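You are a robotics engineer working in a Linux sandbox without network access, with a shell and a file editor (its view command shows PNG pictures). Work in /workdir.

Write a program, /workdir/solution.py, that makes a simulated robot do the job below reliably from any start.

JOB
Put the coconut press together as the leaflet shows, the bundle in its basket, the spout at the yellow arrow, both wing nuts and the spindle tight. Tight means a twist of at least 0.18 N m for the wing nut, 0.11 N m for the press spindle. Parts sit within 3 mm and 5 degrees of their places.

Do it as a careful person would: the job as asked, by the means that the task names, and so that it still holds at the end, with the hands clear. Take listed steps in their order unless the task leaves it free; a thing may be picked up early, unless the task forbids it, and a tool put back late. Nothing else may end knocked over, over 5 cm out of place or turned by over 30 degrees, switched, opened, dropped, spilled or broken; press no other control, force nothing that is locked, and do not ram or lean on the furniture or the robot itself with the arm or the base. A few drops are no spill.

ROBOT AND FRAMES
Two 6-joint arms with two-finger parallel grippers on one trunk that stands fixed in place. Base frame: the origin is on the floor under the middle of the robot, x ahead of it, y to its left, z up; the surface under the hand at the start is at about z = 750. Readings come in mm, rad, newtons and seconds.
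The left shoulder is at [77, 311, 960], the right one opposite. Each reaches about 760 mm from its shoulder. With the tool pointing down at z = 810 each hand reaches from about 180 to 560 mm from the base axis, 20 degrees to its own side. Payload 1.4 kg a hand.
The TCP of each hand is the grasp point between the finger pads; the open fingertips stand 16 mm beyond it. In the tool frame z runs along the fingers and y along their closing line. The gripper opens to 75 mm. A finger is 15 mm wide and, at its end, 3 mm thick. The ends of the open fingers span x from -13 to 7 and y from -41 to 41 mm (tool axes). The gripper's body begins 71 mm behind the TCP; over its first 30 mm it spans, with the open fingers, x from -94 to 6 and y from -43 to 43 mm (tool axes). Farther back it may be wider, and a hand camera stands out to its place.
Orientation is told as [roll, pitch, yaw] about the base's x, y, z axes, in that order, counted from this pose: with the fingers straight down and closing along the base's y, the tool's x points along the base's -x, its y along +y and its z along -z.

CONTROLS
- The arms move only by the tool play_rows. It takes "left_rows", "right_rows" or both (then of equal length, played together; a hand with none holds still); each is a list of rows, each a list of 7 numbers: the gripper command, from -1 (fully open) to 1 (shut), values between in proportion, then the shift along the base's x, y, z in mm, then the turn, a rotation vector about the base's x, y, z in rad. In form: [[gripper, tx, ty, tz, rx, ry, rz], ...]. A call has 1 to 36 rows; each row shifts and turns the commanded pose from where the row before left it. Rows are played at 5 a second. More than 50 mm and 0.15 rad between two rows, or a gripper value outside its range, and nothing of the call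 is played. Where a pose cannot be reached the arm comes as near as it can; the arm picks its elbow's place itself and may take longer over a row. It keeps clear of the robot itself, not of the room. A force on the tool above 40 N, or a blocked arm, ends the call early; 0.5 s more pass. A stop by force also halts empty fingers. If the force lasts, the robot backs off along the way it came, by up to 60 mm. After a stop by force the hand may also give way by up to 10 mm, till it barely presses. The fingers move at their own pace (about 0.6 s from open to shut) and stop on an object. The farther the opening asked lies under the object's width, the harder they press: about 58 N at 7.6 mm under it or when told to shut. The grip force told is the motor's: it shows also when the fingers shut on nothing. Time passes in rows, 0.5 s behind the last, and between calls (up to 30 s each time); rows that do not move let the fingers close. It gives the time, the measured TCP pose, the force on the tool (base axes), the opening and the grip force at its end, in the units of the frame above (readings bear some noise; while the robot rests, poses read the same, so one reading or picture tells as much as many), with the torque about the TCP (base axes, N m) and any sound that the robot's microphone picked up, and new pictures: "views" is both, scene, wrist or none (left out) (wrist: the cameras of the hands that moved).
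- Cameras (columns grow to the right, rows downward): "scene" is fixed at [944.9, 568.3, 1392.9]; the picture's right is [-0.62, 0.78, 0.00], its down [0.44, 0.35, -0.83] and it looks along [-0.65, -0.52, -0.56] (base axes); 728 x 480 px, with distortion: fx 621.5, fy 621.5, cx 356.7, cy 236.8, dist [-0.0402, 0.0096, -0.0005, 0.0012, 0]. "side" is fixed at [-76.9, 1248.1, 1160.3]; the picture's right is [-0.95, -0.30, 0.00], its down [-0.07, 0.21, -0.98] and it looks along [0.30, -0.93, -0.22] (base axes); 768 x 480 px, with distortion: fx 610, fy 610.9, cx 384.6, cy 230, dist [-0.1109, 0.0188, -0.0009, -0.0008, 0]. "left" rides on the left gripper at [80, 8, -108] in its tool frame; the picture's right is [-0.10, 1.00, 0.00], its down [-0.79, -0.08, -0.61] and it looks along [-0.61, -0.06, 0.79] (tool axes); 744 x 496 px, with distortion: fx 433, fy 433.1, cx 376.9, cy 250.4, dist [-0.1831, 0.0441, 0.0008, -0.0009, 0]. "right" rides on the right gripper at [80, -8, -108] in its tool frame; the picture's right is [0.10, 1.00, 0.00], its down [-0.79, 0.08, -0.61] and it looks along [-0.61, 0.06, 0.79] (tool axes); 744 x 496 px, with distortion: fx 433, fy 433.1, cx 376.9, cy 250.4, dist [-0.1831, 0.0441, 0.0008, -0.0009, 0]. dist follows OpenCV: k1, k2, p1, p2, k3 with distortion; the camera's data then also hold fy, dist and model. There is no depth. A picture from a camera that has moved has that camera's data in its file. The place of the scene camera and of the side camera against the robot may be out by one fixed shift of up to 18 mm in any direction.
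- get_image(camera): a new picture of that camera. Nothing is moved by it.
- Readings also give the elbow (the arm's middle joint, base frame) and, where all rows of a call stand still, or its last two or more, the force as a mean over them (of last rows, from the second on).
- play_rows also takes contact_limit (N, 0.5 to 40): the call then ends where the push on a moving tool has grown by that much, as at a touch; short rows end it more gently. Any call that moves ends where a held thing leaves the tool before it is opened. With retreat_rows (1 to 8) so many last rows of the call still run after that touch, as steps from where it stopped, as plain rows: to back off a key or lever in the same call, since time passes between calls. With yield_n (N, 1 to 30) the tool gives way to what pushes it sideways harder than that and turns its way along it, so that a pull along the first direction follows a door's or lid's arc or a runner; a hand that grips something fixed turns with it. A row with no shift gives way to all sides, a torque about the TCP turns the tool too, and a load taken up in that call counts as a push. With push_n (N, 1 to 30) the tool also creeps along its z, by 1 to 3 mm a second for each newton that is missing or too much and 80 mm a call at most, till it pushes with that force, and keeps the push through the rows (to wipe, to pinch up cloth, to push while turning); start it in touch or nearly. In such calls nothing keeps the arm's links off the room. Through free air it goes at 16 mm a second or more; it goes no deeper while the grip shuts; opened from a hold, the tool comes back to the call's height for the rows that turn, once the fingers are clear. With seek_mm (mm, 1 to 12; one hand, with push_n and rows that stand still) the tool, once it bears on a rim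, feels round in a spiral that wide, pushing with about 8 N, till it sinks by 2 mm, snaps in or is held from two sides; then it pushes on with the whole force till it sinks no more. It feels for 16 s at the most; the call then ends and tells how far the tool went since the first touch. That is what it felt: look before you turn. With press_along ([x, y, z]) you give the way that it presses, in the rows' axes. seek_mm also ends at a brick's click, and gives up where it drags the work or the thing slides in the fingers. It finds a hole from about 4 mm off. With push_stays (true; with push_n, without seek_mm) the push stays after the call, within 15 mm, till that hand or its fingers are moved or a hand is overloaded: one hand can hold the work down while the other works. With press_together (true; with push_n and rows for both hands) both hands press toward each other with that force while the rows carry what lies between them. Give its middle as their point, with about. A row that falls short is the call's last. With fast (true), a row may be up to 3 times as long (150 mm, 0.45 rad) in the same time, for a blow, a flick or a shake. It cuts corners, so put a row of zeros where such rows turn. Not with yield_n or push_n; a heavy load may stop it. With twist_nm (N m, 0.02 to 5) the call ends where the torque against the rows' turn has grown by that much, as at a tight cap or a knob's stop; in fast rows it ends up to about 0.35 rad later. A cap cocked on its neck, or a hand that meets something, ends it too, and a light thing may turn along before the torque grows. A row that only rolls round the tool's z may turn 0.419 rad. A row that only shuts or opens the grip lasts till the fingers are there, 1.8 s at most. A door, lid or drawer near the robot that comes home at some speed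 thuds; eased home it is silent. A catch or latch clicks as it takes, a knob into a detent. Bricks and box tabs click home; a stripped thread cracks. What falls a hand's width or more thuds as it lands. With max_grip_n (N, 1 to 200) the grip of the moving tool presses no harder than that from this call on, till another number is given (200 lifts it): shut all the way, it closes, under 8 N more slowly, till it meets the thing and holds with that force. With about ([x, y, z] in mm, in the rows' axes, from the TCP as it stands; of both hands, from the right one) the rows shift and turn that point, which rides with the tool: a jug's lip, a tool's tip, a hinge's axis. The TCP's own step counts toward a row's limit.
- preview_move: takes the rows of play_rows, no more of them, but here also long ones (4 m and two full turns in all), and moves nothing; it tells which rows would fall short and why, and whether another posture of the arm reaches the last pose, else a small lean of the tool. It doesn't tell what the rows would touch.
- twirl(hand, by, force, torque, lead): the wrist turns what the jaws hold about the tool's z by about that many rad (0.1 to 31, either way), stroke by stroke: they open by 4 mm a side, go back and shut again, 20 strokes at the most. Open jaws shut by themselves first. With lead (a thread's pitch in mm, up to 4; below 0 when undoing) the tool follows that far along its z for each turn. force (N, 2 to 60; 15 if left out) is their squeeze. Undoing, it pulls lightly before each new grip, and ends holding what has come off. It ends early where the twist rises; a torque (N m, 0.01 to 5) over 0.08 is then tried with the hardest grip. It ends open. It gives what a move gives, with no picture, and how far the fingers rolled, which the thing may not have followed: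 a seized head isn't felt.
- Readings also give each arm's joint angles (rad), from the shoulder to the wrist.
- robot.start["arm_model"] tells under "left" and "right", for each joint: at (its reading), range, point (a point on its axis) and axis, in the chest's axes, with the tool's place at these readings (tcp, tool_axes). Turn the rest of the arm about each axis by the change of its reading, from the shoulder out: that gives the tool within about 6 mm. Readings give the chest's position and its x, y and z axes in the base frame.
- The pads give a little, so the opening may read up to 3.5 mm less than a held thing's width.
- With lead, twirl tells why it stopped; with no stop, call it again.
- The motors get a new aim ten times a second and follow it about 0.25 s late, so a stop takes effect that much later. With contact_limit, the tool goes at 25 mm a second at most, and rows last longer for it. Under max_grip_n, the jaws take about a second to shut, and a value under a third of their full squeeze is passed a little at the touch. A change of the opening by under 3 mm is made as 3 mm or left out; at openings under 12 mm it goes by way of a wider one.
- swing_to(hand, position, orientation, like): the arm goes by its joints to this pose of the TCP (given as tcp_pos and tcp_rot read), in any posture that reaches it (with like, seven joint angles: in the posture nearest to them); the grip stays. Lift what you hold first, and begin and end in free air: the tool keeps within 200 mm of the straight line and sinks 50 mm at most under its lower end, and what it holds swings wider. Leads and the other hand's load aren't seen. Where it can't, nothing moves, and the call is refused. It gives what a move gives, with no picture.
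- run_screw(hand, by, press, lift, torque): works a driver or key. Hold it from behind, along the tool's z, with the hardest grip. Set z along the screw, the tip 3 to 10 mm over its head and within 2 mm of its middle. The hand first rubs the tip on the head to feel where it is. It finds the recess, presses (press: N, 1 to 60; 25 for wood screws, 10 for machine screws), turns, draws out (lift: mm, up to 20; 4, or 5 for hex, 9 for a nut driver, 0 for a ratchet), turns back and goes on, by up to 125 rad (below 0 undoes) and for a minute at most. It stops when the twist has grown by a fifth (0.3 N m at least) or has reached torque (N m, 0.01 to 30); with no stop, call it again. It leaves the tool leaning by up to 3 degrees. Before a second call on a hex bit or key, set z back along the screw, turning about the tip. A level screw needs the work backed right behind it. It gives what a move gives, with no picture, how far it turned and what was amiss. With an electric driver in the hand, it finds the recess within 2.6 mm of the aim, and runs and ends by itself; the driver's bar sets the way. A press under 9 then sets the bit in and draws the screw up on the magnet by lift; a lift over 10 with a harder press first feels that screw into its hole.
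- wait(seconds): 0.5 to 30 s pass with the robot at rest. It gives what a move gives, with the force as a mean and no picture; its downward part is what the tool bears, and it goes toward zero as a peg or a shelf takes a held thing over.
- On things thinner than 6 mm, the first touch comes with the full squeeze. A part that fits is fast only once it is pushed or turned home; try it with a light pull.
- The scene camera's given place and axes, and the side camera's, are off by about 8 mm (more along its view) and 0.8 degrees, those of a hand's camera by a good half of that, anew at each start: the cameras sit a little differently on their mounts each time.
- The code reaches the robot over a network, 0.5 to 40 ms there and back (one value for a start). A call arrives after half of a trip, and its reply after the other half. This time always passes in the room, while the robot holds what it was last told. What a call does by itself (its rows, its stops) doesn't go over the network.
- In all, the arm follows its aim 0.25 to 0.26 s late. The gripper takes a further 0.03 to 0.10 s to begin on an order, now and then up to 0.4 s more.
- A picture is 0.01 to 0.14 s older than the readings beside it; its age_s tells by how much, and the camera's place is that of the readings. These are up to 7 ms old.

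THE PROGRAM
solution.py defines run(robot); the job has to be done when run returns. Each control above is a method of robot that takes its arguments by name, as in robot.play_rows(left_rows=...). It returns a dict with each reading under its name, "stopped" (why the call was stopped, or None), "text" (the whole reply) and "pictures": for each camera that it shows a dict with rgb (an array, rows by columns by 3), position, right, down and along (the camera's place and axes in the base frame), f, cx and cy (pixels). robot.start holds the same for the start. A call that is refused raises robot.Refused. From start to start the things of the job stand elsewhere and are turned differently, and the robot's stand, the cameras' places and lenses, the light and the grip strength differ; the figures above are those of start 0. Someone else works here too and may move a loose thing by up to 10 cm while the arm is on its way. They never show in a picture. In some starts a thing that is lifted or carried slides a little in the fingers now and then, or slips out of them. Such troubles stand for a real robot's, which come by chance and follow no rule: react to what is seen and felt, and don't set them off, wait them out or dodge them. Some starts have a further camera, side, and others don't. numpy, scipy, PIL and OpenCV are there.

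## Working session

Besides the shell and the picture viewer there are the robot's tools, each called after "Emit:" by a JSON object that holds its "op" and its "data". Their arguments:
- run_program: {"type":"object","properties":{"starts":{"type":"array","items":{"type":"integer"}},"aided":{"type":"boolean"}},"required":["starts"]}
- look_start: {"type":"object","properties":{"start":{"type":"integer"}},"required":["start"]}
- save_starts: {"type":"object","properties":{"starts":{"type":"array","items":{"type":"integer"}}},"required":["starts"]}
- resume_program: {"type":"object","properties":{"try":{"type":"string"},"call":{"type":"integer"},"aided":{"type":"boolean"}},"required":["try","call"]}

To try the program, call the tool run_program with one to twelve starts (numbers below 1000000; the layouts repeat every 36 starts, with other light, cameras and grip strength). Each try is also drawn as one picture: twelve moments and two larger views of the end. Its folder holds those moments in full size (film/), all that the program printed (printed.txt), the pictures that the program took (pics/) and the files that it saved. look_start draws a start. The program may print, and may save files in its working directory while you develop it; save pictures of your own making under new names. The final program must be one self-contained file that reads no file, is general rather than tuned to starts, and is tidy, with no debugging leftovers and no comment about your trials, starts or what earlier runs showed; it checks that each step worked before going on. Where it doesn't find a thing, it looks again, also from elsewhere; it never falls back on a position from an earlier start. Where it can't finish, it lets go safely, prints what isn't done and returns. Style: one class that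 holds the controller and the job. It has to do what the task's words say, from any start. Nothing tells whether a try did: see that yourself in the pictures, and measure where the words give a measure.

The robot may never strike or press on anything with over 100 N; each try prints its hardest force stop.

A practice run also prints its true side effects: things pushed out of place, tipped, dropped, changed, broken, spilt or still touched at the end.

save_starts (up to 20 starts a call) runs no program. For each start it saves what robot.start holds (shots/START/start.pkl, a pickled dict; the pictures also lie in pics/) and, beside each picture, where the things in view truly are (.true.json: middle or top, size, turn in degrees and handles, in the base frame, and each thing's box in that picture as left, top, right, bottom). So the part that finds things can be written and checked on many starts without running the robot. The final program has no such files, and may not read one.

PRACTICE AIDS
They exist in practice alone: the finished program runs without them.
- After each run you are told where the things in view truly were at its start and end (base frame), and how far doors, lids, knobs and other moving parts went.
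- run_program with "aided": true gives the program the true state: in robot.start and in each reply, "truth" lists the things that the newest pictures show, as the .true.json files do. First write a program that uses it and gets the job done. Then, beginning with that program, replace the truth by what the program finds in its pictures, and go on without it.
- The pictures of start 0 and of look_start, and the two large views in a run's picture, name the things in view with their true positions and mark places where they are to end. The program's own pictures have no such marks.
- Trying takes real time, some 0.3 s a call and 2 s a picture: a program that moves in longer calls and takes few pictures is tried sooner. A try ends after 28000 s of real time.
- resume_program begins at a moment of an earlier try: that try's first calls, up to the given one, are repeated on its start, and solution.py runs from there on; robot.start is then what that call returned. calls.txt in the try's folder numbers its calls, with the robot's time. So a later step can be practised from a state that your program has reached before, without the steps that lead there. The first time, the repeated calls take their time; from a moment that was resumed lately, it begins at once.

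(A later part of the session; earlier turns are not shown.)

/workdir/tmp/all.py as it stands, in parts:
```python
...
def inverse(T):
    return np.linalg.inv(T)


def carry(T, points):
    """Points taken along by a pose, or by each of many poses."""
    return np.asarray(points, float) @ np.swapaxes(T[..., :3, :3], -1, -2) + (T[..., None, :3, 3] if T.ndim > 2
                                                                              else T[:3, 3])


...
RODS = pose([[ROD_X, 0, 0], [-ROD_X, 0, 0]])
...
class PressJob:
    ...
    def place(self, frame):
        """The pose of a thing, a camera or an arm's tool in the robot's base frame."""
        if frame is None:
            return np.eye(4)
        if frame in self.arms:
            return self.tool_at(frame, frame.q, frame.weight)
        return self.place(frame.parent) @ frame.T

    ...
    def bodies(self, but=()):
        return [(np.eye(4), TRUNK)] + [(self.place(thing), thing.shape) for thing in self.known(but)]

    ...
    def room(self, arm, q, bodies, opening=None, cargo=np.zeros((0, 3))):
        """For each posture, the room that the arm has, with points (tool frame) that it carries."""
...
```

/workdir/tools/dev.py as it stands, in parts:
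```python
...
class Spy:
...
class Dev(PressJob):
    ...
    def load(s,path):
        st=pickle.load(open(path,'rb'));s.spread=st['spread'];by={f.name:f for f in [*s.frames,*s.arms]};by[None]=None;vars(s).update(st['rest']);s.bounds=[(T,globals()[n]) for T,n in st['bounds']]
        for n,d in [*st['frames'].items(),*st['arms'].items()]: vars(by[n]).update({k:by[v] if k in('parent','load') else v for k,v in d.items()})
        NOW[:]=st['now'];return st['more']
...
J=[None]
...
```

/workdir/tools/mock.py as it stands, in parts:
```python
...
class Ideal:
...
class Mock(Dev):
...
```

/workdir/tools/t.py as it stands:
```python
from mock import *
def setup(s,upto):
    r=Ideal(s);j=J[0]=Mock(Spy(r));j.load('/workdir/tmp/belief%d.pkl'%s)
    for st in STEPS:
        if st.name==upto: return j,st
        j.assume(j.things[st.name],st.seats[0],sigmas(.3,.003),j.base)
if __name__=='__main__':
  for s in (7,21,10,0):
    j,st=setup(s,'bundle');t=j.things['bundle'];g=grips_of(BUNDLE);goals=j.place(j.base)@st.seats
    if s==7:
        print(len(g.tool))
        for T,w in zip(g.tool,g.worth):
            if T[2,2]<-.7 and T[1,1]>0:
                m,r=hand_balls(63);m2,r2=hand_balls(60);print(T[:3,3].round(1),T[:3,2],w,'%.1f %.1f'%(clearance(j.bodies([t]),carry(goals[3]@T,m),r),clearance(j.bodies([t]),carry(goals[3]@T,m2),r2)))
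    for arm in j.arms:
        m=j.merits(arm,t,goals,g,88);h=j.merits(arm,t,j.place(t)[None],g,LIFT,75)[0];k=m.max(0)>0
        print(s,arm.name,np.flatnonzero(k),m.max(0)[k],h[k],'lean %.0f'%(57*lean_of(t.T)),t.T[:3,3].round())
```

```bash
cd /workdir; W=170 tools/lg 029_start19 231 990 | grep -v "travel\|scan\|check_load\|NEW" | head -70
```

```text
 266  496.1 hover left => [0.0 -0.1 26.8] y0.2 l0.0 cpu7.2
 267  498.0 lower left => 16.0 F[-0.7 14.9  5.8] M[-1.6   0.19 -0.33] o3.6 rel[-2.5 8.2 27.2 ] y-0.8 l2.4 cpu0.0
 270  501.7 set_in left pan => ('HELD', '[-0.3 0.1 31.1 0] y-1.7 l1.5') cpu9.0
 311  561.8 hover left => [-0.5 -0.2 27.7 -] y-0.0 l0.1 cpu12.7
 312  563.7 lower left => 16.0 F[-0.2 11.4  4.9] M[-1.32  0.24 -0.31] o3.6 rel[-3.7 7.7 29.2 ] y-0.8 l2.6 cpu0.0
 315  567.0 set_in left pan => ('HELD', '[-2.0 -0.9 29.6 0] y-1.7 l0.9') cpu14.1
 322  575.8 hover left => [0.4 -0.5 25.9 0] y-0.3 l0.2 cpu1.3
 323  577.7 lower left => 16.0 F[-2.2  5.8  4.1] M[-0.58  0.07 -0.1 ] o3.6 rel[-1.2 1.4 20.4 ] y-0.3 l0.8 cpu0.0
 326  583.6 set_in left pan => ('HELD', '[0.3 -3.7 30.6 -0] y-0.0 l1.9') cpu5.4
 372  653.0 hover left => [-3.5 -3.7 26.8 -] y0.6 l0.1 cpu13.9
 373  654.9 lower left => 16.0 F[-2.1 12.8  6.3] M[-1.43  0.06 -0.31] o3.6 rel[-5.4 0.5 27.3] y0.2 l1.6 cpu0.0
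 376  658.7 set_in left pan => ('HELD', '[-2.7 -4.7 28.3 -] y0.5 l1.0') cpu15.7
 429  740.5 hover left => [-2.7 -5.3 24.0 -] y0.9 l0.5 cpu14.1
 430  742.5 lower left => 16.0 F[-2.4 13.5  4. ] M[-1.38  0.14 -0.31] o3.6 rel[-3.6 2.6 24.0 ] y-0.3 l1.9 cpu0.0
 433  745.9 set_in left pan => ('HELD', '[-0.5 -4.0 28.8 ] y0.1 l1.4') cpu15.6
 481  821.1 hover left => [-2.9 -4.9 25.1 -] y0.8 l0.4 cpu15.6
 482  823.0 lower left => 16.0 F[-0.3 13.   5.6] M[-1.42  0.29 -0.26] o3.6 rel[-4.3 1.7 25.2 ] y-0.1 l2.0 cpu0.0
 485  826.5 set_in left pan => ('HELD', '[-2.6 -4.6 26.4 -] y0.2 l1.7') cpu17.1
 531  895.9 hover left => [-2.7 -5.1 24.1 -] y0.7 l0.7 cpu13.5
 532  897.8 lower left => 16.0 F[-1.  10.2  3.5] M[-1.08  0.16 -0.17] o3.6 rel[-3.0 0.7 23.8 ] y-0.3 l1.4 cpu0.0
 535  901.5 set_in left pan => ('HELD', '[-0.8 -4.7 28.3 -] y0.2 l1.9') cpu15.3
 537  901.5 hover left => [0.1 -3.8 27.3 0] y-175.4 l1.9 cpu3.9
 538  907.1 set_in left pan => ('HELD', '[3.8 -8.5 27.1 0] y-174.9 l4.4') cpu3.9
 546  923.2 put_down left => None cpu1.8
 549  929.9 plan_grip pan => left m0.37 tcp[-29. -55.  23.] z[ 0.05 -0.43 -0.9 ] x[-0.6   0.71 -0.37] stopNone cpu0.2
 555  942.1 take left pan => (True, 'F[3.5 0.1 0.2] M[0.02 0.   0.01] o3.8', '[2.7 -3.1 -3.5 0.1 0.0 0.4]') cpu0.6
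 562  962.5 hover left => [0.1 1.4 35.9 0] y-172.7 l2.1 cpu4.5
 563  968.5 set_in left pan => ('HELD', '[-1.2 1.4 41.4 0] y-172.7 l2.7') cpu4.5
 570  982.4 put_down left => None cpu4.6
 573  991.2 plan_grip pan => left m0.12 tcp[-53.  32.  24.] z[ 0.23 -0.1  -0.97] x[-0.42 -0.91 -0.01] stop[575. 262. 758.] cpu1.1
 579 1003.5 take left pan => (True, 'F[ 0.6  0.2 -0.3] M[0.04 0.07 0.02] o4.3', '[0.8 1.5 -2.2 0.2 0.2 0.2]') cpu0.4
 588 1021.9 put_down left => None cpu4.2
 590 1023.9 plan_grip pan => left m0.06 tcp[ 50. -37.  21.] z[ 0.56  0.51 -0.66] x[-0.68 -0.18 -0.71] stopNone cpu0.1
 597 1034.7 take left pan => (False, 'F[ 4.3 -1.8 -0.6] M[-0.04  0.   -0.02] o17.8', False) cpu0.6
 599 1039.5 plan_grip pan => left m0.14 tcp[-62.  -1.  24.] z[ 0.3   0.11 -0.95] x[-0.39 -0.89 -0.22] stop[475. 206. 758.] cpu1.2
 605 1050.8 take left pan => (True, 'F[ 0.5 -0.7 -0.2] M[0.03 0.06 0.05] o3.8', '[-3.8 1.8 -1.3 0.1 -0.4 0.0]') cpu0.5
 614 1064.2 put_down left => None cpu0.5
 616 1067.6 plan_grip pan => left m0.27 tcp[ 15. -60.  24.] z[ 0.22 -0.09 -0.97] x[-0.36 -0.93  0.  ] stopNone cpu0.2
 622 1079.6 take left pan => (True, 'F[ 0.5 -0.2 -0.1] M[ 0.07  0.03 -0.02] o3.8', '[-0.1 1.4 -2.2 0.3 -0.1 0.2]') cpu0.6
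 653 1126.3 hover left => [0.7 -1.7 23.8 -] y0.0 l0.4 cpu5.4
 654 1128.2 lower left => 16.0 F[0.7 0.1 2.1] M[ 0.13 -0.12  0.13] o3.8 rel[1.3 0.0 15.4 -] y-0.0 l0.3 cpu0.0
 661 1134.0 set_in left pan => ('released', '[0.7 0.6 15.2 ] y-0.7 l0.1') cpu8.8
 661 1134.0 TRUTH [509.0, -67.0, 830.0] -169.0 pan[ 1 -11 27] y0 t0
 661 1134.0 ===== basket
 664 1143.0 plan_grip basket => right m0.97 tcp[48. -2. 69.] z[ 0.22 -0.   -0.98] x[-0.83  0.52 -0.19] stopNone cpu1.2
 670 1155.1 take right basket => (True, 'F[-0.3 -1.5  0.7] M[-0.05  0.02 -0.06] o4.3', '[2.5 1.2 -1.6 -0.4 0.3 -0.1]') cpu0.6
 689 1182.3 hover right => [-0.0 0.4 44.0 ] y90.2 l0.1 cpu0.9
 690 1184.3 lower right => 16.0 F[ 1.1  0.8 -0.5] M[-0.11  0.04  0.07] o4.3 rel[-2.1 0.0 34.1] y90.1 l0.4 cpu0.0
 691 1186.0 lower right => 19.4 F[-0.7 -0.4 -0.8] M[-0.11  0.04  0.01] o4.3 rel[-0.6 0.5 19.1] y90.1 l0.4 cpu0.0
 698 1190.2 set_in right basket => ('released', '[1.0 1.0 18.3 ] y90.4 l0.2') cpu1.7
 698 1190.2 TRUTH [509.0, -67.0, 830.0] -169.0 basket[ 0 2 56] y-169 t0 pan[ 0 -11 27] y0 t0
 698 1190.2 ===== bundle
 701 1197.7 lose bundle => [([397.0, 336.0, 784.0], 0)] cpu0.0
 705 1202.6 plan_grip bundle => left m0.15 tcp[ 4. -2. 52.] z[ 0.43 -0.38 -0.82] x[-0.63  0.52 -0.57] stopNone cpu1.6
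 711 1213.8 take left bundle => (True, 'F[2.3 0.4 0.6] M[0.01 0.   0.05] o54.5', '[2.3 -0.2 -3.8 0.1 -0.2 -0.0]') cpu0.5
 727 1239.3 hover left => [-0.1 -0.4 96.8 -0] y-29.9 l0.3 cpu5.3
 754 1277.1 hover left => [-0.8 -0.5 31.1 0] y-29.8 l0.2 cpu5.9
 755 1278.8 lower left => 11.0 F[0.2 1.3 4.1] M[-0.06  0.29 -0.04] o54.5 rel[-4.6 3.7 29.6 ] y-29.6 l1.2 cpu0.0
 759 1282.5 set_in left bundle => ('HELD', '[-6.5 3.7 103.6 -0] y-29.6 l0.2') cpu11.9
 771 1294.3 hover left => [0.2 -0.1 98.3 -0] y-30.1 l0.3 cpu5.4
 790 1322.3 hover left => [-0.8 -0.4 31.8 -] y-29.9 l0.1 cpu4.3
 791 1324.0 lower left => 11.0 F[1.  2.1 3.8] M[-0.04  0.22 -0.02] o54.5 rel[-4.0 3.1 30.7 ] y-30.0 l1.2 cpu0.0
 795 1327.7 set_in left bundle => ('HELD', '[-5.7 1.5 101.1 -0] y-29.6 l0.4') cpu10.5
 803 1333.7 hover left => [-0.2 0.3 96.8 -0] y-30.2 l1.3 cpu5.8
 832 1372.4 hover left => [0.4 -0.6 32.0 -0] y-30.0 l0.3 cpu4.6
 833 1374.1 lower left => 11.0 F[0.5 0.8 5.3] M[-0.05  0.26 -0.04] o54.5 rel[-1.4 1.8 30.9 ] y-30.0 l0.5 cpu0.0
 841 1378.7 set_in left bundle => ('released', '[-2.4 9.3 28.6 -] y-28.1 l8.1') cpu11.9
 846 1390.2 plan_grip bundle => right m0.06 tcp[ 1.  3. 53.] z[ 0.21  0.4  -0.89] x[-0.45 -0.77 -0.45] stopNone cpu18.3
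 852 1424.6 take right bundle => (True, 'F[-0.2 -0.8  0.4] M[0.06 0.04 0.08] o58.6', '[-0.3 9.1 0.7 -1.5 0.1 0.2]') cpu0.7
 871 1459.8 hover right => [0.4 -0.2 97.4 -] y0.1 l0.3 cpu7.7
```

```bash
cd /workdir; grep -n "TEXT" runs/029_start{9,20,21}/log.txt | grep -v "torque\|twist" | cut -c1-330 | head -20; grep "TRUTH\|=====" runs/029_start20/log.txt | cut -c1-70 | head -24
```

```text
runs/029_start9/log.txt:572: 269  443.8 TEXT play_rows stopped in row 1 (right hand): the force on the tool passed its limit at 40 N (the readings are from after the stop); the commanded pose is now the measured one
runs/029_start9/log.txt:574: 270  444.3 TEXT play_rows stopped in row 2 (right hand): the held thing left the tool; the commanded pose is now the measured one
runs/029_start20/log.txt:748: 378  612.6 TEXT play_rows stopped in row 6 (right hand): the held thing left the tool; the commanded pose is now the measured one
runs/029_start20/log.txt:1130: 661 1103.3 TEXT play_rows stopped in row 17 (left hand): the force on the tool passed its limit at 51 N (the readings are from after the stop) (hand on the other arm); the commanded pose is now the measured one
runs/029_start20/log.txt:1131: 662 1104.1 TEXT play_rows left hand out of reach, approached as far as the arm can: row 1 (row 1: joint 4 at its end (1 is at the shoulder); short by 4.0 mm and 0.0 rad)
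runs/029_start20/log.txt:1135: 664 1107.5 TEXT play_rows left hand out of reach, approached as far as the arm can: row 3 (row 3: the arm would meet the other arm; short by 11.0 mm and 0.052 rad)
runs/029_start20/log.txt:1138: 667 1111.6 TEXT play_rows left hand out of reach, approached as far as the arm can: row 2 (row 2: the arm would meet the other arm; short by 6.0 mm and 0.017 rad)
runs/029_start20/log.txt:1142: 670 1118.1 TEXT play_rows left hand out of reach, approached as far as the arm can: row 1 (row 1: the arm would meet the other arm; short by 8.0 mm and 0.017 rad)
runs/029_start20/log.txt:1146: 673 1122.2 TEXT play_rows stopped in row 4 (left hand): the force on the tool changed by as much as was asked; the commanded pose now lies on the row's line, as far along as the tool got
runs/029_start20/log.txt:1232: 704 1190.2 TEXT play_rows the right forearm leant on something, up to 25 N | stopped in row 3 (right hand): the arm was blocked (forearm on something outside); the commanded pose is now the measured one
runs/029_start21/log.txt:1344: 829 1284.1 TEXT play_rows stopped in row 7 (left hand): the held thing left the tool; the commanded pose is now the measured one
runs/029_start21/log.txt:1380: 864 1335.1 TEXT play_rows stopped in row 7 (left hand): the held thing left the tool; the commanded pose is now the measured one
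runs/029_start21/log.txt:1479: 954 1456.3 TEXT play_rows stopped in row 7 (left hand): the held thing left the tool; the commanded pose is now the measured one
  28   81.7 ===== pan
 129  228.8 TRUTH [475.0, 87.0, 830.0] -90.0 pan[ -1 -13 27] y-2 t0
 129  228.8 ===== basket
 168  283.0 TRUTH [475.0, 87.0, 830.0] -90.0 basket[ 1 0 56] y0 t0 pan
 168  283.0 ===== bundle
 213  350.4 TRUTH [475.0, 87.0, 830.0] -90.0 bundle[ 0 2 50] y173 t0 b
 213  350.4 ===== plate
 241  397.6 TRUTH [475.0, 87.0, 830.0] -90.0 plate[ -1 1 101] y147 t0 
 241  397.6 ===== first tube
 283  459.8 TRUTH [475.0, 87.0, 830.0] -90.0 plate[ -1 1 101] y147 t0 
 283  459.8 ===== second tube
 324  525.5 TRUTH [475.0, 87.0, 830.0] -90.0 plate[ -1 1 101] y147 t0 
 324  525.5 ===== beam
 368  594.9 TRUTH [475.0, 87.0, 830.0] -90.0 plate[ -1 1 101] y147 t0 
 368  594.9 ===== first nut
 581  958.2 TRUTH [475.0, 87.0, 830.0] -90.0 plate[ -1 1 101] y147 t0 
 581  958.2 ===== second nut
 747 1280.9 TRUTH [493.0, 18.0, 830.0] -102.0 plate[ 0 1 101] y147 t0 
```

```bash
cd /workdir; tools/vw 029_start19 268 269 757 758
```

```text
(no output)
```

View /workdir/tmp/a.png

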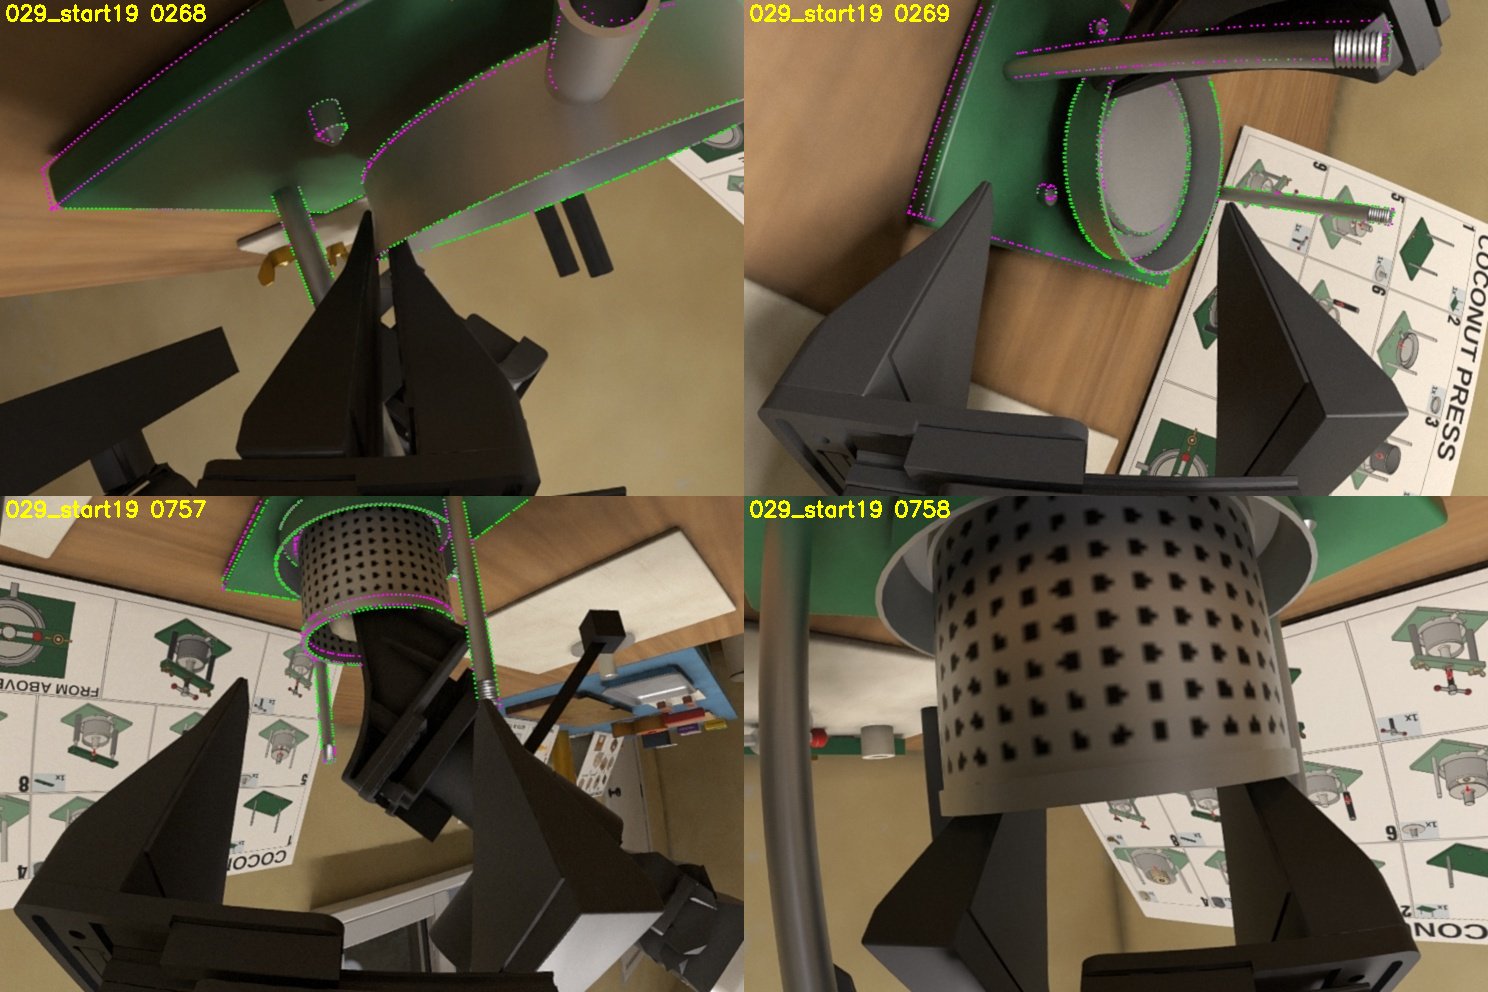

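```bash
cd /workdir/tools; python3 - <<'E' 2>&1 | head -30
from t import *
r=Ideal(19);j=J[0]=Mock(Spy(r))
for n in (268,313,374,431):
    j.load('/workdir/runs/029_start19/s%04d.pkl'%n);a=j.left;T=j.place(a)
    tops=carry(j.place(j.base),RODS[:,:3,3]+161*Z);print(n,carry(inverse(T),tops).round(),j.room(a,a.q[None],j.bodies([a.load]),4.), (T[:3,:3].T@[0,.93,.36]),T[2,:3])
E
cd ..; W=210 tools/lg 029_start20 581 710 | grep -v "scan\|NEW" | head -60
```

```text
268 [[-101.   10.  -58.]
 [ -35.  167.  -60.]] [-3.64] [ 0.3  -0.01 -0.95] [-0.73  0.3  -0.62]
313 [[-100.   10.  -57.]
 [ -34.  167.  -58.]] [-3.43] [ 0.32  0.02 -0.95] [-0.73  0.3  -0.62]
374 [[-103.    8.  -55.]
 [ -40.  166.  -54.]] [0.42] [ 0.34  0.05 -0.94] [-0.72  0.29 -0.63]
431 [[-105.    9.  -57.]
 [ -42.  168.  -58.]] [-0.28] [ 0.32  0.05 -0.94] [-0.73  0.29 -0.62]
 581  958.2 screw first nut => True cpu17.0
 581  958.2 TRUTH [475.0, 87.0, 830.0] -90.0 plate[ -1 1 101] y147 t0 bundle[ 0 2 50] y173 t0 basket[-1 0 56] y-1 t0 pan[ -1 -13 27] y-2 t0 nut[ 85 0 159] y-26 t0 beam[ 0 0 141] y0 t0 tube[-85 1 72] y22 t0 tube
 581  958.2 ===== second nut
 582  962.2 travel r [ 265. -117.  830.]  err [-2.2 -0.1 -1.7 -0.0 0.6 0.4] cpu0.2
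 583  962.2 plan_grip second nut => left m0.14 tcp[ 2. 18.  6.] z[-0.12 -0.34 -0.93] x[ 0.23  0.9  -0.37] stop[305. 416. 768.] cpu5.1
 584  971.0 travel r [ 298. -412. 1044.]  err [0.7 1.7 -0.7 0.5 -0.0 0.6] cpu0.1
 585  976.0 travel l [ 267. -121.  817.]  err [1.8 -0.4 -2.4 0.1 0.4 -1.1] cpu0.1
 591  982.4 take left second nut => (False, 'F[ 0.7 -2.3 -0.8] M[-0.01 -0.02  0.01] o32.8', False) cpu0.6
 592  987.5 travel l [ 307.  409. 1039.]  err [4.4 -0.5 -5.8 -0.6 0.1 -1.2] cpu0.2
 593  990.6 travel r [ 289. -153.  815.]  err [-1.0 -1.9 -0.4 0.5 0.0 0.1] cpu0.1
 594  990.6 plan_grip second nut => left m0.02 tcp[ 4. 17.  6.] z[-0.11 -0.08 -0.99] x[ 0.27  0.96 -0.11] stop[395. 346. 768.] cpu5.2
 595  999.1 travel r [ 296. -414. 1044.]  err [-1.1 -0.5 -0.7 0.2 0.0 0.5] cpu0.1
 596 1004.2 travel l [ 267. -136.  815.]  err [2.8 -1.0 -2.1 0.1 0.5 -1.2] cpu0.2
 601 1009.9 take left second nut => (True, 'F[-1.6  3.3  0.5] M[-0.01  0.01 -0.02] o12.6', '[-1.9 -5.2 -2.0 -0.3 -0.4 -1.2]') cpu0.6
 603 1012.0 check_load left => lean 81.8 o12.6 cpu1.3
 605 1025.6 travel l [404. 353. 812.]  err [4.9 0.1 -6.7 0.2 -1.0 -0.8] cpu1.0
 606 1025.6 check_load left => lean 96.7 o12.6 cpu0.1
 611 1032.0 put_down left => None cpu1.3
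 612 1033.8 travel l [402. 375. 815.]  err [3.5 -1.0 -6.7 0.0 -0.9 -0.8] cpu0.1
 613 1033.8 plan_grip second nut => left m0.13 tcp[-0. 10. 19.] z[-0.1  -0.03 -0.99] x[-0.95 -0.3   0.1 ] stopNone cpu0.1
 614 1037.8 travel l [430. 349. 816.]  err [5.4 0.1 -4.9 -0.7 0.0 -0.9] cpu0.1
 619 1043.1 take left second nut => (True, 'F[1.6 0.4 0.7] M[-0.01  0.03 -0.01] o47.5', '[5.6 1.4 -2.7 -0.6 0.1 -0.8]') cpu0.4
 621 1045.0 check_load left => lean 90.2 o47.5 cpu0.1
 622 1051.2 travel l [473. 168. 944.]  err [4.0 -0.9 -8.8 1.2 0.9 -1.0] cpu0.6
 623 1051.2 check_load left => lean 1.5 o47.5 cpu0.1
 624 1055.3 travel r [ 425.   21. 1013.]  err [-1.3 -0.4 -0.3 0.1 -0.4 0.4] cpu0.1
 632 1065.0 hover left => [-85.1 -1.2 161.5 0] y-179.9 l0.8 cpu0.6
 633 1067.0 lower left => 13.5 F[0.3 0.2 3.2] M[ 0.05  0.07 -0.02] o47.5 rel[-83.5 3.5 161.0 ] y-179.9 l1.7 cpu0.0
 636 1069.2 set_in left second nut => ('HELD', '[-84.1 8.7 173.2 -] y179.3 l1.3') cpu1.1
 654 1091.6 hover left => [-86.7 -0.8 162.2] y179.9 l0.8 cpu1.1
 655 1093.5 lower left => 13.5 F[-4.8  1.5  5.2] M[ 0.04  0.14 -0.05] o47.5 rel[-84.5 1.1 159.4 -] y179.9 l1.5 cpu0.0
 656 1095.0 lower left => 7.9 F[-3.7  1.9  5. ] M[0.06 0.13 0.  ] o47.5 rel[-84.4 4.2 158.6 ] y-179.8 l3.0 cpu0.0
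 657 1096.3 lower left => 7.1 F[-4.3  2.2  5.7] M[0.06 0.16 0.  ] o47.5 rel[-83.8 6.5 158.9 ] y-179.6 l4.6 cpu0.0
 660 1098.8 set_in left second nut => ('HELD', '[-84.7 5.8 172.6 ] y177.7 l12.0') cpu1.7
 661 1103.3 TEXT play_rows stopped in row 17 (left hand): the force on the tool passed its limit at 51 N (the readings are from after the stop) (hand on the other arm); the commanded pose is now the measured on
 662 1104.1 TEXT play_rows left hand out of reach, approached as far as the arm can: row 1 (row 1: joint 4 at its end (1 is at the shoulder); short by 4.0 mm and 0.0 rad)
 662 1104.1 travel l [512. -27. 924.] stopped in row 17 (left hand): the force on the tool passed its limit at 51 N (the readings are from after the stop) (hand on the other arm); the commanded pose is now the 
 663 1104.1 check_load left => lean 0.5 o47.2 cpu0.5
 664 1107.5 TEXT play_rows left hand out of reach, approached as far as the arm can: row 3 (row 3: the arm would meet the other arm; short by 11.0 mm and 0.052 rad)
 665 1109.6 travel l [520. -34. 922.] a row fell short err [223.4 10.1 310.7 125.6 5.7 -110.8] cpu1.8
 666 1109.6 check_load left => lean 7.1 o47.2 cpu0.2
 667 1111.6 TEXT play_rows left hand out of reach, approached as far as the arm can: row 2 (row 2: the arm would meet the other arm; short by 6.0 mm and 0.017 rad)
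 668 1113.1 travel l [522. -31. 920.] a row fell short err [64.7 171.8 194.7 8.0 -17.0 80.4] cpu0.8
 669 1113.1 check_load left => lean 7.5 o47.2 cpu0.6
 670 1118.1 TEXT play_rows left hand out of reach, approached as far as the arm can: row 1 (row 1: the arm would meet the other arm; short by 8.0 mm and 0.017 rad)
 671 1120.0 travel l [506. -30. 912.] a row fell short err [80.8 -424.3 199.2 -70.3 63.1 55.0] cpu3.7
 672 1120.0 check_load left => lean 9.0 o47.2 cpu0.8
 673 1122.2 TEXT play_rows stopped in row 4 (left hand): the force on the tool changed by as much as was asked; the commanded pose now lies on the row's line, as far along as the tool got
 677 1125.9 put_down left => None cpu9.4
 678 1129.4 travel l [490.  35. 929.] no free path err [182.8 -379.0 -109.9 8.2 -84.3 -34.3] cpu1.3
 679 1133.5 travel r [504. -89. 946.]  err [1.7 -38.3 -12.6 -3.7 6.5 0.4] cpu0.3
 680 1133.5 lose second nut => [([496.0, 17.0, 800.0], 0), ([427.0, -231.0, 769.0], 0), ([425.0, 403.0, 754.0], 0), ([494.0, -4.0, 841.0], 127), ([475.0, -65.0, 909.0], 0), ([751.0, 47.0, 883.0], 0)] cpu0.0
 681 1138.7 travel l [ 300.  403. 1045.]  err [-2.8 -6.6 0.0 -1.5 -0.6 0.3] cpu0.3
 682 1142.2 travel r [489. -90. 878.]  err [-0.6 -37.4 -19.8 4.7 5.4 1.9] cpu0.1
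 684 1146.2 travel r [ 299. -449. 1030.]  err [0.5 -35.8 -16.6 0.1 8.0 -2.2] cpu0.1
 685 1149.9 travel l [398.   1. 907.]  err [-2.6 -5.0 2.7 -1.7 0.1 -0.1] cpu0.1
 687 1154.5 travel l [ 301.  405. 1045.]  err [-2.1 -5.4 0.2 -1.4 -0.1 0.1] cpu0.1
 688 1158.4 travel r [ 472. -164.  914.]  err [1.6 -34.9 -12.9 -6.9 0.1 -2.6] cpu0.1
 690 1161.5 travel r [ 492. -154.  914.]  err [-0.8 -38.7 -19.3 -7.4 1.6 -3.2] cpu0.1
 692 1164.7 travel r [ 545. -165.  914.]  err [1.8 -37.3 -14.7 -6.4 -1.3 -4.0] cpu0.1
```

```bash
cd /workdir; grep "TRUTH\|=====" runs/029_start21/log.txt | cut -c1-60 | tail -5;  W=180 tools/lg 029_start21 800 1010 | grep -v "scan\|NEW\|travel" | head -64
```

```text
 344  567.1 TRUTH [477.0, 37.0, 830.0] -11.0 plate[ 1 1 101]
 344  567.1 ===== first nut
 973 1482.1 TRUTH [480.0, 80.0, 830.0] -39.0 plate[ 1 1 101]
 973 1482.1 ===== second nut
1037 1602.5 TRUTH [480.0, 80.0, 830.0] -39.0 plate[ 1 1 101]
 802 1245.2 regrip left first nut => False yaw 90 lean 47 o61.5 [2.6 6.7 10.0 0.5 0.7 -27.8] [85.1 -0.7 146.8] y108.1 l0.8 cpu0.2
 807 1251.7 regrip left first nut => True yaw 28 lean 54 o19.7 [-0.6 1.4 -0.5 0.2 0.3 0.7] [85.0 -0.6 146.8] y108.6 l0.9 cpu0.2
 808 1253.8 torque_on left first nut => 0.21 o18.9 cpu0.0
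 808 1253.8 stroke left first nut => False 30 F[-4.5 -0.3 -0.4] M[ 0.06 -0.05  0.16] o18.9 cpu0.0
 811 1258.1 regrip left first nut => False yaw 90 lean 47 o61.5 [2.9 6.6 12.2 0.5 0.4 -27.0] [85.1 -0.5 146.9] y108.1 l0.9 cpu0.2
 816 1264.8 regrip left first nut => True yaw 28 lean 54 o19.7 [-0.5 1.6 -0.3 0.1 0.2 0.5] [85.0 -0.4 146.9] y108.7 l0.9 cpu0.2
 817 1266.9 torque_on left first nut => 0.25 o18.9 cpu0.0
 818 1267.8 torque_on left first nut => 0.18 o19.0 cpu0.0
 819 1268.8 torque_on left first nut => 0.15 o19.0 cpu0.0
 820 1269.7 tighten left first nut => False cpu0.0
 820 1269.7 stroke left first nut => False 30 F[ 0.8 -0.5  1.1] M[-0.05 -0.16  0.  ] o19.0 cpu0.0
 823 1274.3 regrip left first nut => False yaw 90 lean 47 o62.0 [-7.9 11.6 -7.2 0.9 2.2 -28.8] [87.9 -2.8 151.3] y106.5 l0.9 cpu0.9
 828 1282.2 regrip left first nut => True yaw 90 lean 47 o48.5 [0.1 0.8 -3.0 0.0 0.4 0.6] [84.3 -1.1 146.5] y106.0 l1.1 cpu0.2
 829 1284.1 TEXT play_rows stopped in row 7 (left hand): the held thing left the tool; the commanded pose is now the measured one
 829 1284.1 torque_on left first nut => -0.02 o0.0 cpu0.0
 829 1284.1 stroke left first nut => False 82 F[-0.9  0.7  0.4] M[ 0.   -0.05 -0.03] o0.0 cpu0.0
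 832 1288.2 regrip left first nut => False yaw 152 lean 41 o62.0 [-5.9 6.1 13.2 -0.1 0.3 -84.0] [85.1 -0.2 147.0] y127.5 l0.9 cpu0.7
 837 1295.3 regrip left first nut => True yaw 15 lean 54 o19.7 [-1.2 0.5 -1.5 0.0 -0.1 -0.2] [85.0 -0.2 146.8] y127.5 l0.8 cpu0.2
 838 1298.4 TEXT play_rows stopped in row 8 (left hand): the torque grew by the amount asked; the commanded pose is now the measured one
 839 1299.3 torque_on left first nut => 0.19 o19.0 cpu0.0
 840 1300.2 torque_on left first nut => 0.24 o19.0 cpu0.0
 841 1301.2 tighten left first nut => False cpu0.0
 841 1301.2 stroke left first nut => False 37 F[-0.5 -0.2 -0.4] M[-0.01  0.03  0.07] o19.0 cpu0.0
 844 1305.4 regrip left first nut => False yaw 90 lean 41 o62.4 [1.9 4.4 14.4 0.1 -0.2 -15.6] [85.1 -0.2 146.9] y107.2 l1.0 cpu0.2
 849 1312.1 regrip left first nut => True yaw 28 lean 54 o19.7 [-0.4 0.6 -0.1 -0.1 -0.1 0.1] [84.9 -0.2 146.9] y107.3 l0.9 cpu0.2
 850 1314.6 torque_on left first nut => 0.24 o19.0 cpu0.0
 851 1315.5 torque_on left first nut => 0.23 o19.1 cpu0.0
 852 1316.4 tighten left first nut => False cpu0.0
 852 1316.4 stroke left first nut => False 30 F[ 2.8 -1.2 -0.6] M[0.02 0.13 0.11] o19.1 cpu0.0
 855 1322.1 regrip left first nut => False yaw 90 lean 47 o61.7 [-5.7 10.7 -6.5 0.4 1.5 -29.9] [88.5 -2.9 154.5] y107.0 l1.0 cpu1.0
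 858 1327.1 regrip left first nut => False yaw 90 lean 47 o61.7 [0.9 1.5 15.6 -0.2 -0.3 0.1] [88.5 -2.9 154.5] y107.0 l1.0 cpu0.2
 863 1332.9 regrip left first nut => True yaw 90 lean 47 o48.6 [0.1 0.9 -4.9 -0.1 0.5 0.2] [84.2 -1.2 147.3] y106.1 l1.1 cpu0.2
 864 1335.1 TEXT play_rows stopped in row 7 (left hand): the held thing left the tool; the commanded pose is now the measured one
 864 1335.1 torque_on left first nut => -0.09 o2.8 cpu0.0
 864 1335.1 stroke left first nut => False 82 F[ 1.  -0.9 -1.1] M[ 0.    0.33 -0.09] o2.8 cpu0.0
 865 1336.2 screw first nut => False cpu34.9
 871 1351.3 regrip left first nut => True yaw 15 lean 54 o19.7 [0.3 1.2 -0.0 0.1 0.0 0.0] [84.8 -0.0 146.7 ] y132.0 l0.6 cpu0.4
 872 1353.7 TEXT play_rows stopped in row 5 (left hand): the torque grew by the amount asked; the commanded pose is now the measured one
 873 1354.6 torque_on left first nut => 0.13 o19.7 cpu0.0
 874 1355.5 torque_on left first nut => 0.29 o19.6 cpu0.0
 875 1356.4 torque_on left first nut => 0.08 o19.4 cpu0.0
 876 1357.3 torque_on left first nut => 0.09 o19.2 cpu0.0
 877 1358.3 torque_on left first nut => 0.12 o19.0 cpu0.0
 878 1359.2 torque_on left first nut => 0.21 o18.9 cpu0.0
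 879 1360.1 torque_on left first nut => 0.23 o18.9 cpu0.0
 880 1361.0 torque_on left first nut => 0.19 o19.0 cpu0.0
 881 1362.0 tighten left first nut => False cpu0.0
 881 1362.0 stroke left first nut => False 37 F[ 0.  -0.9  1.2] M[ 0.01 -0.08  0.02] o19.0 cpu0.1
 884 1366.2 regrip left first nut => False yaw 90 lean 41 o62.1 [0.5 3.2 13.3 0.3 -0.1 -16.6] [84.9 0.0 147.3] y107.3 l0.7 cpu0.2
 889 1372.9 regrip left first nut => True yaw 28 lean 54 o19.8 [-1.1 1.2 -0.6 -0.0 0.2 0.1] [84.9 -0.0 147.0] y106.8 l0.7 cpu0.2
 890 1374.2 TEXT play_rows stopped in row 4 (left hand): the torque grew by the amount asked; the commanded pose is now the measured one
 891 1375.1 torque_on left first nut => 0.22 o19.7 cpu0.0
 892 1376.0 torque_on left first nut => 0.17 o19.7 cpu0.0
 893 1377.0 torque_on left first nut => 0.14 o19.7 cpu0.0
 894 1377.9 torque_on left first nut => 0.11 o19.5 cpu0.0
 895 1378.8 torque_on left first nut => 0.17 o19.3 cpu0.0
 896 1379.7 torque_on left first nut => 0.09 o19.1 cpu0.0
 897 1380.7 torque_on left first nut => 0.10 o18.9 cpu0.0
 898 1381.6 torque_on left first nut => 0.21 o19.0 cpu0.0
 899 1382.6 tighten left first nut => False cpu0.0
 899 1382.6 stroke left first nut => False 30 F[ 7.6 -1.1  1.7] M[-0.01  0.04 -0.05] o19.0 cpu0.1
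 902 1386.8 regrip left first nut => False yaw 90 lean 47 o61.8 [-4.3 9.5 -2.0 1.0 2.1 -28.6] [85.0 -0.0 147.1] y106.0 l0.7 cpu0.7
 907 1393.6 regrip left first nut => True yaw 15 lean 54 o19.7 [-0.3 1.0 -1.6 0.3 -0.2 0.4] [85.0 0.0 147.0] y106.5 l0.7 cpu0.2
 908 1395.3 torque_on left first nut => 0.13 o19.0 cpu0.0
```

```bash
cd /workdir; W=180 tools/lg 029_start9 255 285 | grep -v "scan\|NEW" | head -20
```

```text
 260  426.4 set_in right second tube => ('released', '[-86.1 0.4 14.9 ] y-29.8 l0.3') cpu1.3
 260  426.4 TRUTH [414.0, -5.0, 830.0] -175.0 tube[-85 0 72] y36 t0 tube[84 -1 72] y-178 t0 pan[ 0 -13 27] y0 t0 basket[ 0 1 56] y62 t0 bundle[-1 1 50] y174 t0 plate[ 1 1 101] y159
 260  426.4 ===== beam
 261  431.1 travel l [ 307.  416. 1043.]  err [3.1 -2.0 -1.2 0.1 0.4 -0.0] cpu0.1
 262  434.6 travel r [ 286. -227.  918.]  err [0.9 -1.0 0.2 -0.0 -0.2 -0.2] cpu0.1
 263  434.6 plan_grip beam => right m0.28 tcp[22.  0. 20.] z[ 0.3   0.36 -0.89] x[-0.19 -0.89 -0.42] stopNone cpu0.1
 264  439.3 travel r [ 257. -216.  817.]  err [-1.2 -1.3 0.7 -0.1 0.4 0.1] cpu0.2
 269  443.8 TEXT play_rows stopped in row 1 (right hand): the force on the tool passed its limit at 40 N (the readings are from after the stop); the commanded pose is now the measu
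 269  443.8 take right beam => (True, 'F[-0.5  0.1  0.4] M[-0.16  0.03  0.01] o31.6', '[-0.2 0.2 0.1 0.3 -0.0 -0.1]') cpu0.5
 270  444.3 TEXT play_rows stopped in row 2 (right hand): the held thing left the tool; the commanded pose is now the measured one
 270  444.3 lose beam => [([266.0, -225.0, 768.0], 11)] cpu0.0
 271  447.1 travel r [ 247. -206.  953.]  err [-1.4 0.3 0.9 0.1 -0.1 0.0] cpu0.2
 273  450.2 travel r [ 255. -179.  900.]  err [-1.9 -1.9 -1.7 -0.3 0.4 -0.3] cpu0.1
 274  450.2 plan_grip beam => right m0.33 tcp[-3.  0. 20.] z[ 0.29  0.36 -0.89] x[-0.19 -0.89 -0.42] stopNone cpu0.1
 275  454.3 travel r [ 253. -240.  814.]  err [0.4 -1.7 -1.4 -0.5 0.5 0.1] cpu0.2
 280  459.6 take right beam => (True, 'F[ 0.2 -1.5  1.8] M[0.05 0.02 0.  ] o31.9', '[-0.3 0.2 0.1 -0.2 -0.0 0.2]') cpu0.5
 282  461.8 check_load right => lean 10.7 o31.9 cpu0.1
 283  466.7 travel r [406.  -2. 947.]  err [-5.4 -1.9 -2.5 -0.6 1.1 0.0] cpu0.2
 284  466.7 check_load right => lean 1.5 o31.9 cpu0.1
 285  470.4 travel l [382. 136. 982.]  err [2.7 -2.0 -0.5 0.1 -0.4 0.1] cpu0.1
```

```bash
cd /workdir; W=170 tools/lg 029_start21 945 1000 | grep -v "scan" | head -44; W=170 tools/lg 029_start21 344 760 | grep "regrip\|stroke" | awk '/regrip/{printf "%s(%s,%s) ",substr($8,1,1),$10,$12} /stroke/{printf "S%s; ",$9}' | cut -c1-1500
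```

```text
 945 1442.6 tighten left first nut => False cpu0.1
 945 1442.6 stroke left first nut => False 30 F[ 1.1 -0.3  1.3] M[-0.01 -0.11  0.02] o19.0 cpu0.1
 948 1446.5 regrip left first nut => False yaw 90 lean 47 o62.3 [-3.6 8.7 4.6 0.5 0.6 -27.8] [89.1 -3.0 152.9 ] y106.9 l0.6 cpu0.9
 953 1454.0 regrip left first nut => True yaw 90 lean 47 o48.7 [0.2 1.4 -5.8 0.1 0.8 0.8] [84.5 -0.8 147.2] y106.5 l0.9 cpu0.2
 954 1456.3 TEXT play_rows stopped in row 7 (left hand): the held thing left the tool; the commanded pose is now the measured one
 954 1456.3 torque_on left first nut => -0.04 o2.9 cpu0.0
 954 1456.3 stroke left first nut => False 74 F[ 1.1  0.4 -0.4] M[-0.03  0.33 -0.05] o2.9 cpu0.0
 957 1461.2 regrip left first nut => False yaw 165 lean 41 o61.6 [-5.8 4.8 15.7 -0.2 -0.4 -90.5] [84.8 -0.3 147.3] y131.9 l0.9 cpu0.8
 960 1465.4 regrip left first nut => False yaw 15 lean 54 o61.6 [1.8 -5.7 1.6 0.7 2.8 15.0] [76.5 7.5 152.0 -] y119.6 l1.3 cpu0.3
 965 1473.2 regrip left first nut => True yaw 90 lean 47 o48.5 [0.6 0.5 -4.4 -0.1 0.4 0.2] [69.4 2.4 147.1] y119.7 l0.8 cpu0.3
 966 1475.0 TEXT play_rows stopped in row 7 (left hand): the torque grew by the amount asked; the commanded pose is now the measured one
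 967 1476.0 torque_on left first nut => 0.29 o48.4 cpu0.0
 968 1476.9 torque_on left first nut => 0.52 o48.4 cpu0.0
 969 1477.8 torque_on left first nut => 0.62 o48.4 cpu0.0
 970 1478.7 tighten left first nut => True cpu0.0
 970 1478.7 stroke left first nut => True 97 F[ 2.5 -0.9  1.2] M[ 0.    0.   -0.06] o48.4 cpu0.0
 973 1482.1 screw first nut => True cpu10.5
 973 1482.1 TRUTH [480.0, 80.0, 830.0] -39.0 plate[ 1 1 101] y-88 t0 tube[85 0 72] y-20 t0 tube[-84 1 72] y-4 t0 pan[ -1 -12 27] y0 t0 basket[-1 1 56] y-161 t0 bundle[ 1 
 973 1482.1 ===== second nut
 974 1485.7 travel l [ 297.  419. 1045.]  err [-2.7 -0.0 -3.9 0.6 0.9 1.1] cpu0.1
 975 1488.8 travel r [ 378. -383.  839.]  err [0.2 1.3 2.9 0.1 -0.6 0.3] cpu0.1
 976 1488.8 plan_grip second nut => right m0.43 tcp[ 0. -3. 26.] z[ 0.41  0.01 -0.91] x[-0.9  -0.15 -0.41] stopNone cpu0.1
 977 1491.8 travel r [ 331. -402.  826.]  err [-2.1 2.2 1.9 -0.0 -0.2 0.2] cpu0.2
 981 1495.6 take right second nut => (True, 'F[-0.3 -0.5  0.6] M[0.04 0.02 0.02] o48.5', '[2.9 -1.0 0.9 -0.7 0.9 -0.7]') cpu0.6
 983 1497.3 check_load right => lean 0.7 o48.5 cpu0.1
 984 1502.8 travel r [394.  49. 960.]  err [-1.0 0.0 2.8 0.1 -0.4 -0.1] cpu0.1
 985 1502.8 check_load right => lean 0.1 o48.5 cpu1.7
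 986 1509.8 travel l [320. 165. 973.]  err [-1.9 2.3 0.8 -1.3 -0.6 0.3] cpu0.1
 989 1515.7 travel r [ 299. -418. 1046.]  err [-0.8 1.5 1.2 -0.3 -0.2 0.4] cpu0.1
 990 1518.8 travel l [443.  47. 953.]  err [-1.5 2.5 0.4 -1.2 -0.7 0.2] cpu0.1
 992 1521.5 travel l [451.  14. 947.]  err [-1.3 3.1 0.5 -1.1 -0.8 0.3] cpu0.1
 994 1529.2 travel l [424. -69. 856.]  err [-2.6 2.9 -0.6 -0.1 0.6 1.1] cpu0.2
 996 1532.7 travel l [401. -59. 949.]  err [-1.4 1.4 -3.5 0.4 1.1 0.9] cpu0.1
 998 1535.5 travel l [317.  10. 932.]  err [-1.5 2.6 -1.0 0.5 0.9 0.5] cpu0.1
1000 1538.6 travel l [395. -12. 947.]  err [0.4 2.2 1.3 0.2 0.9 0.3] cpu0.1
T(90,47) S89; T(165,41) S74; T(-165,54) S45; T(-90,47) S67; T(-15,41) S74; T(15,54) S45; T(90,47) S67; T(165,41) S67; T(-165,54) S45; T(-90,47) S67; T(-15,41) S74; T(15,54) S45; T(90,47) S67; T(165,41) S67; T(-165,54) S45; T(-90,47) S74; T(-0,41) S82; T(90,47) S97; T(165,41) S67; T(-165,54) S45; T(-90,47) S74; T(-0,41) S82; T(90,47) S97; T(180,41) S82; T(-165,54) S30; T(-90,41) S60; T(-15,41) S82; T(15,54) S45; T(90,41) S60; T(165,41) S74; T(-165,54) S45; T(-90,41) S60; T(-15,41) S82; T(15,54) S45; F(90,41) T(28,54) S30; F(90,47) F(90,47) T(28,54) S30; F(90,47) T(15,54) S15; F(90,41) T(15,54) S15; F(90,41) T(28,54) S30; F(90,47) F(90,47) T(28,54) S30; F(90,47) 
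```

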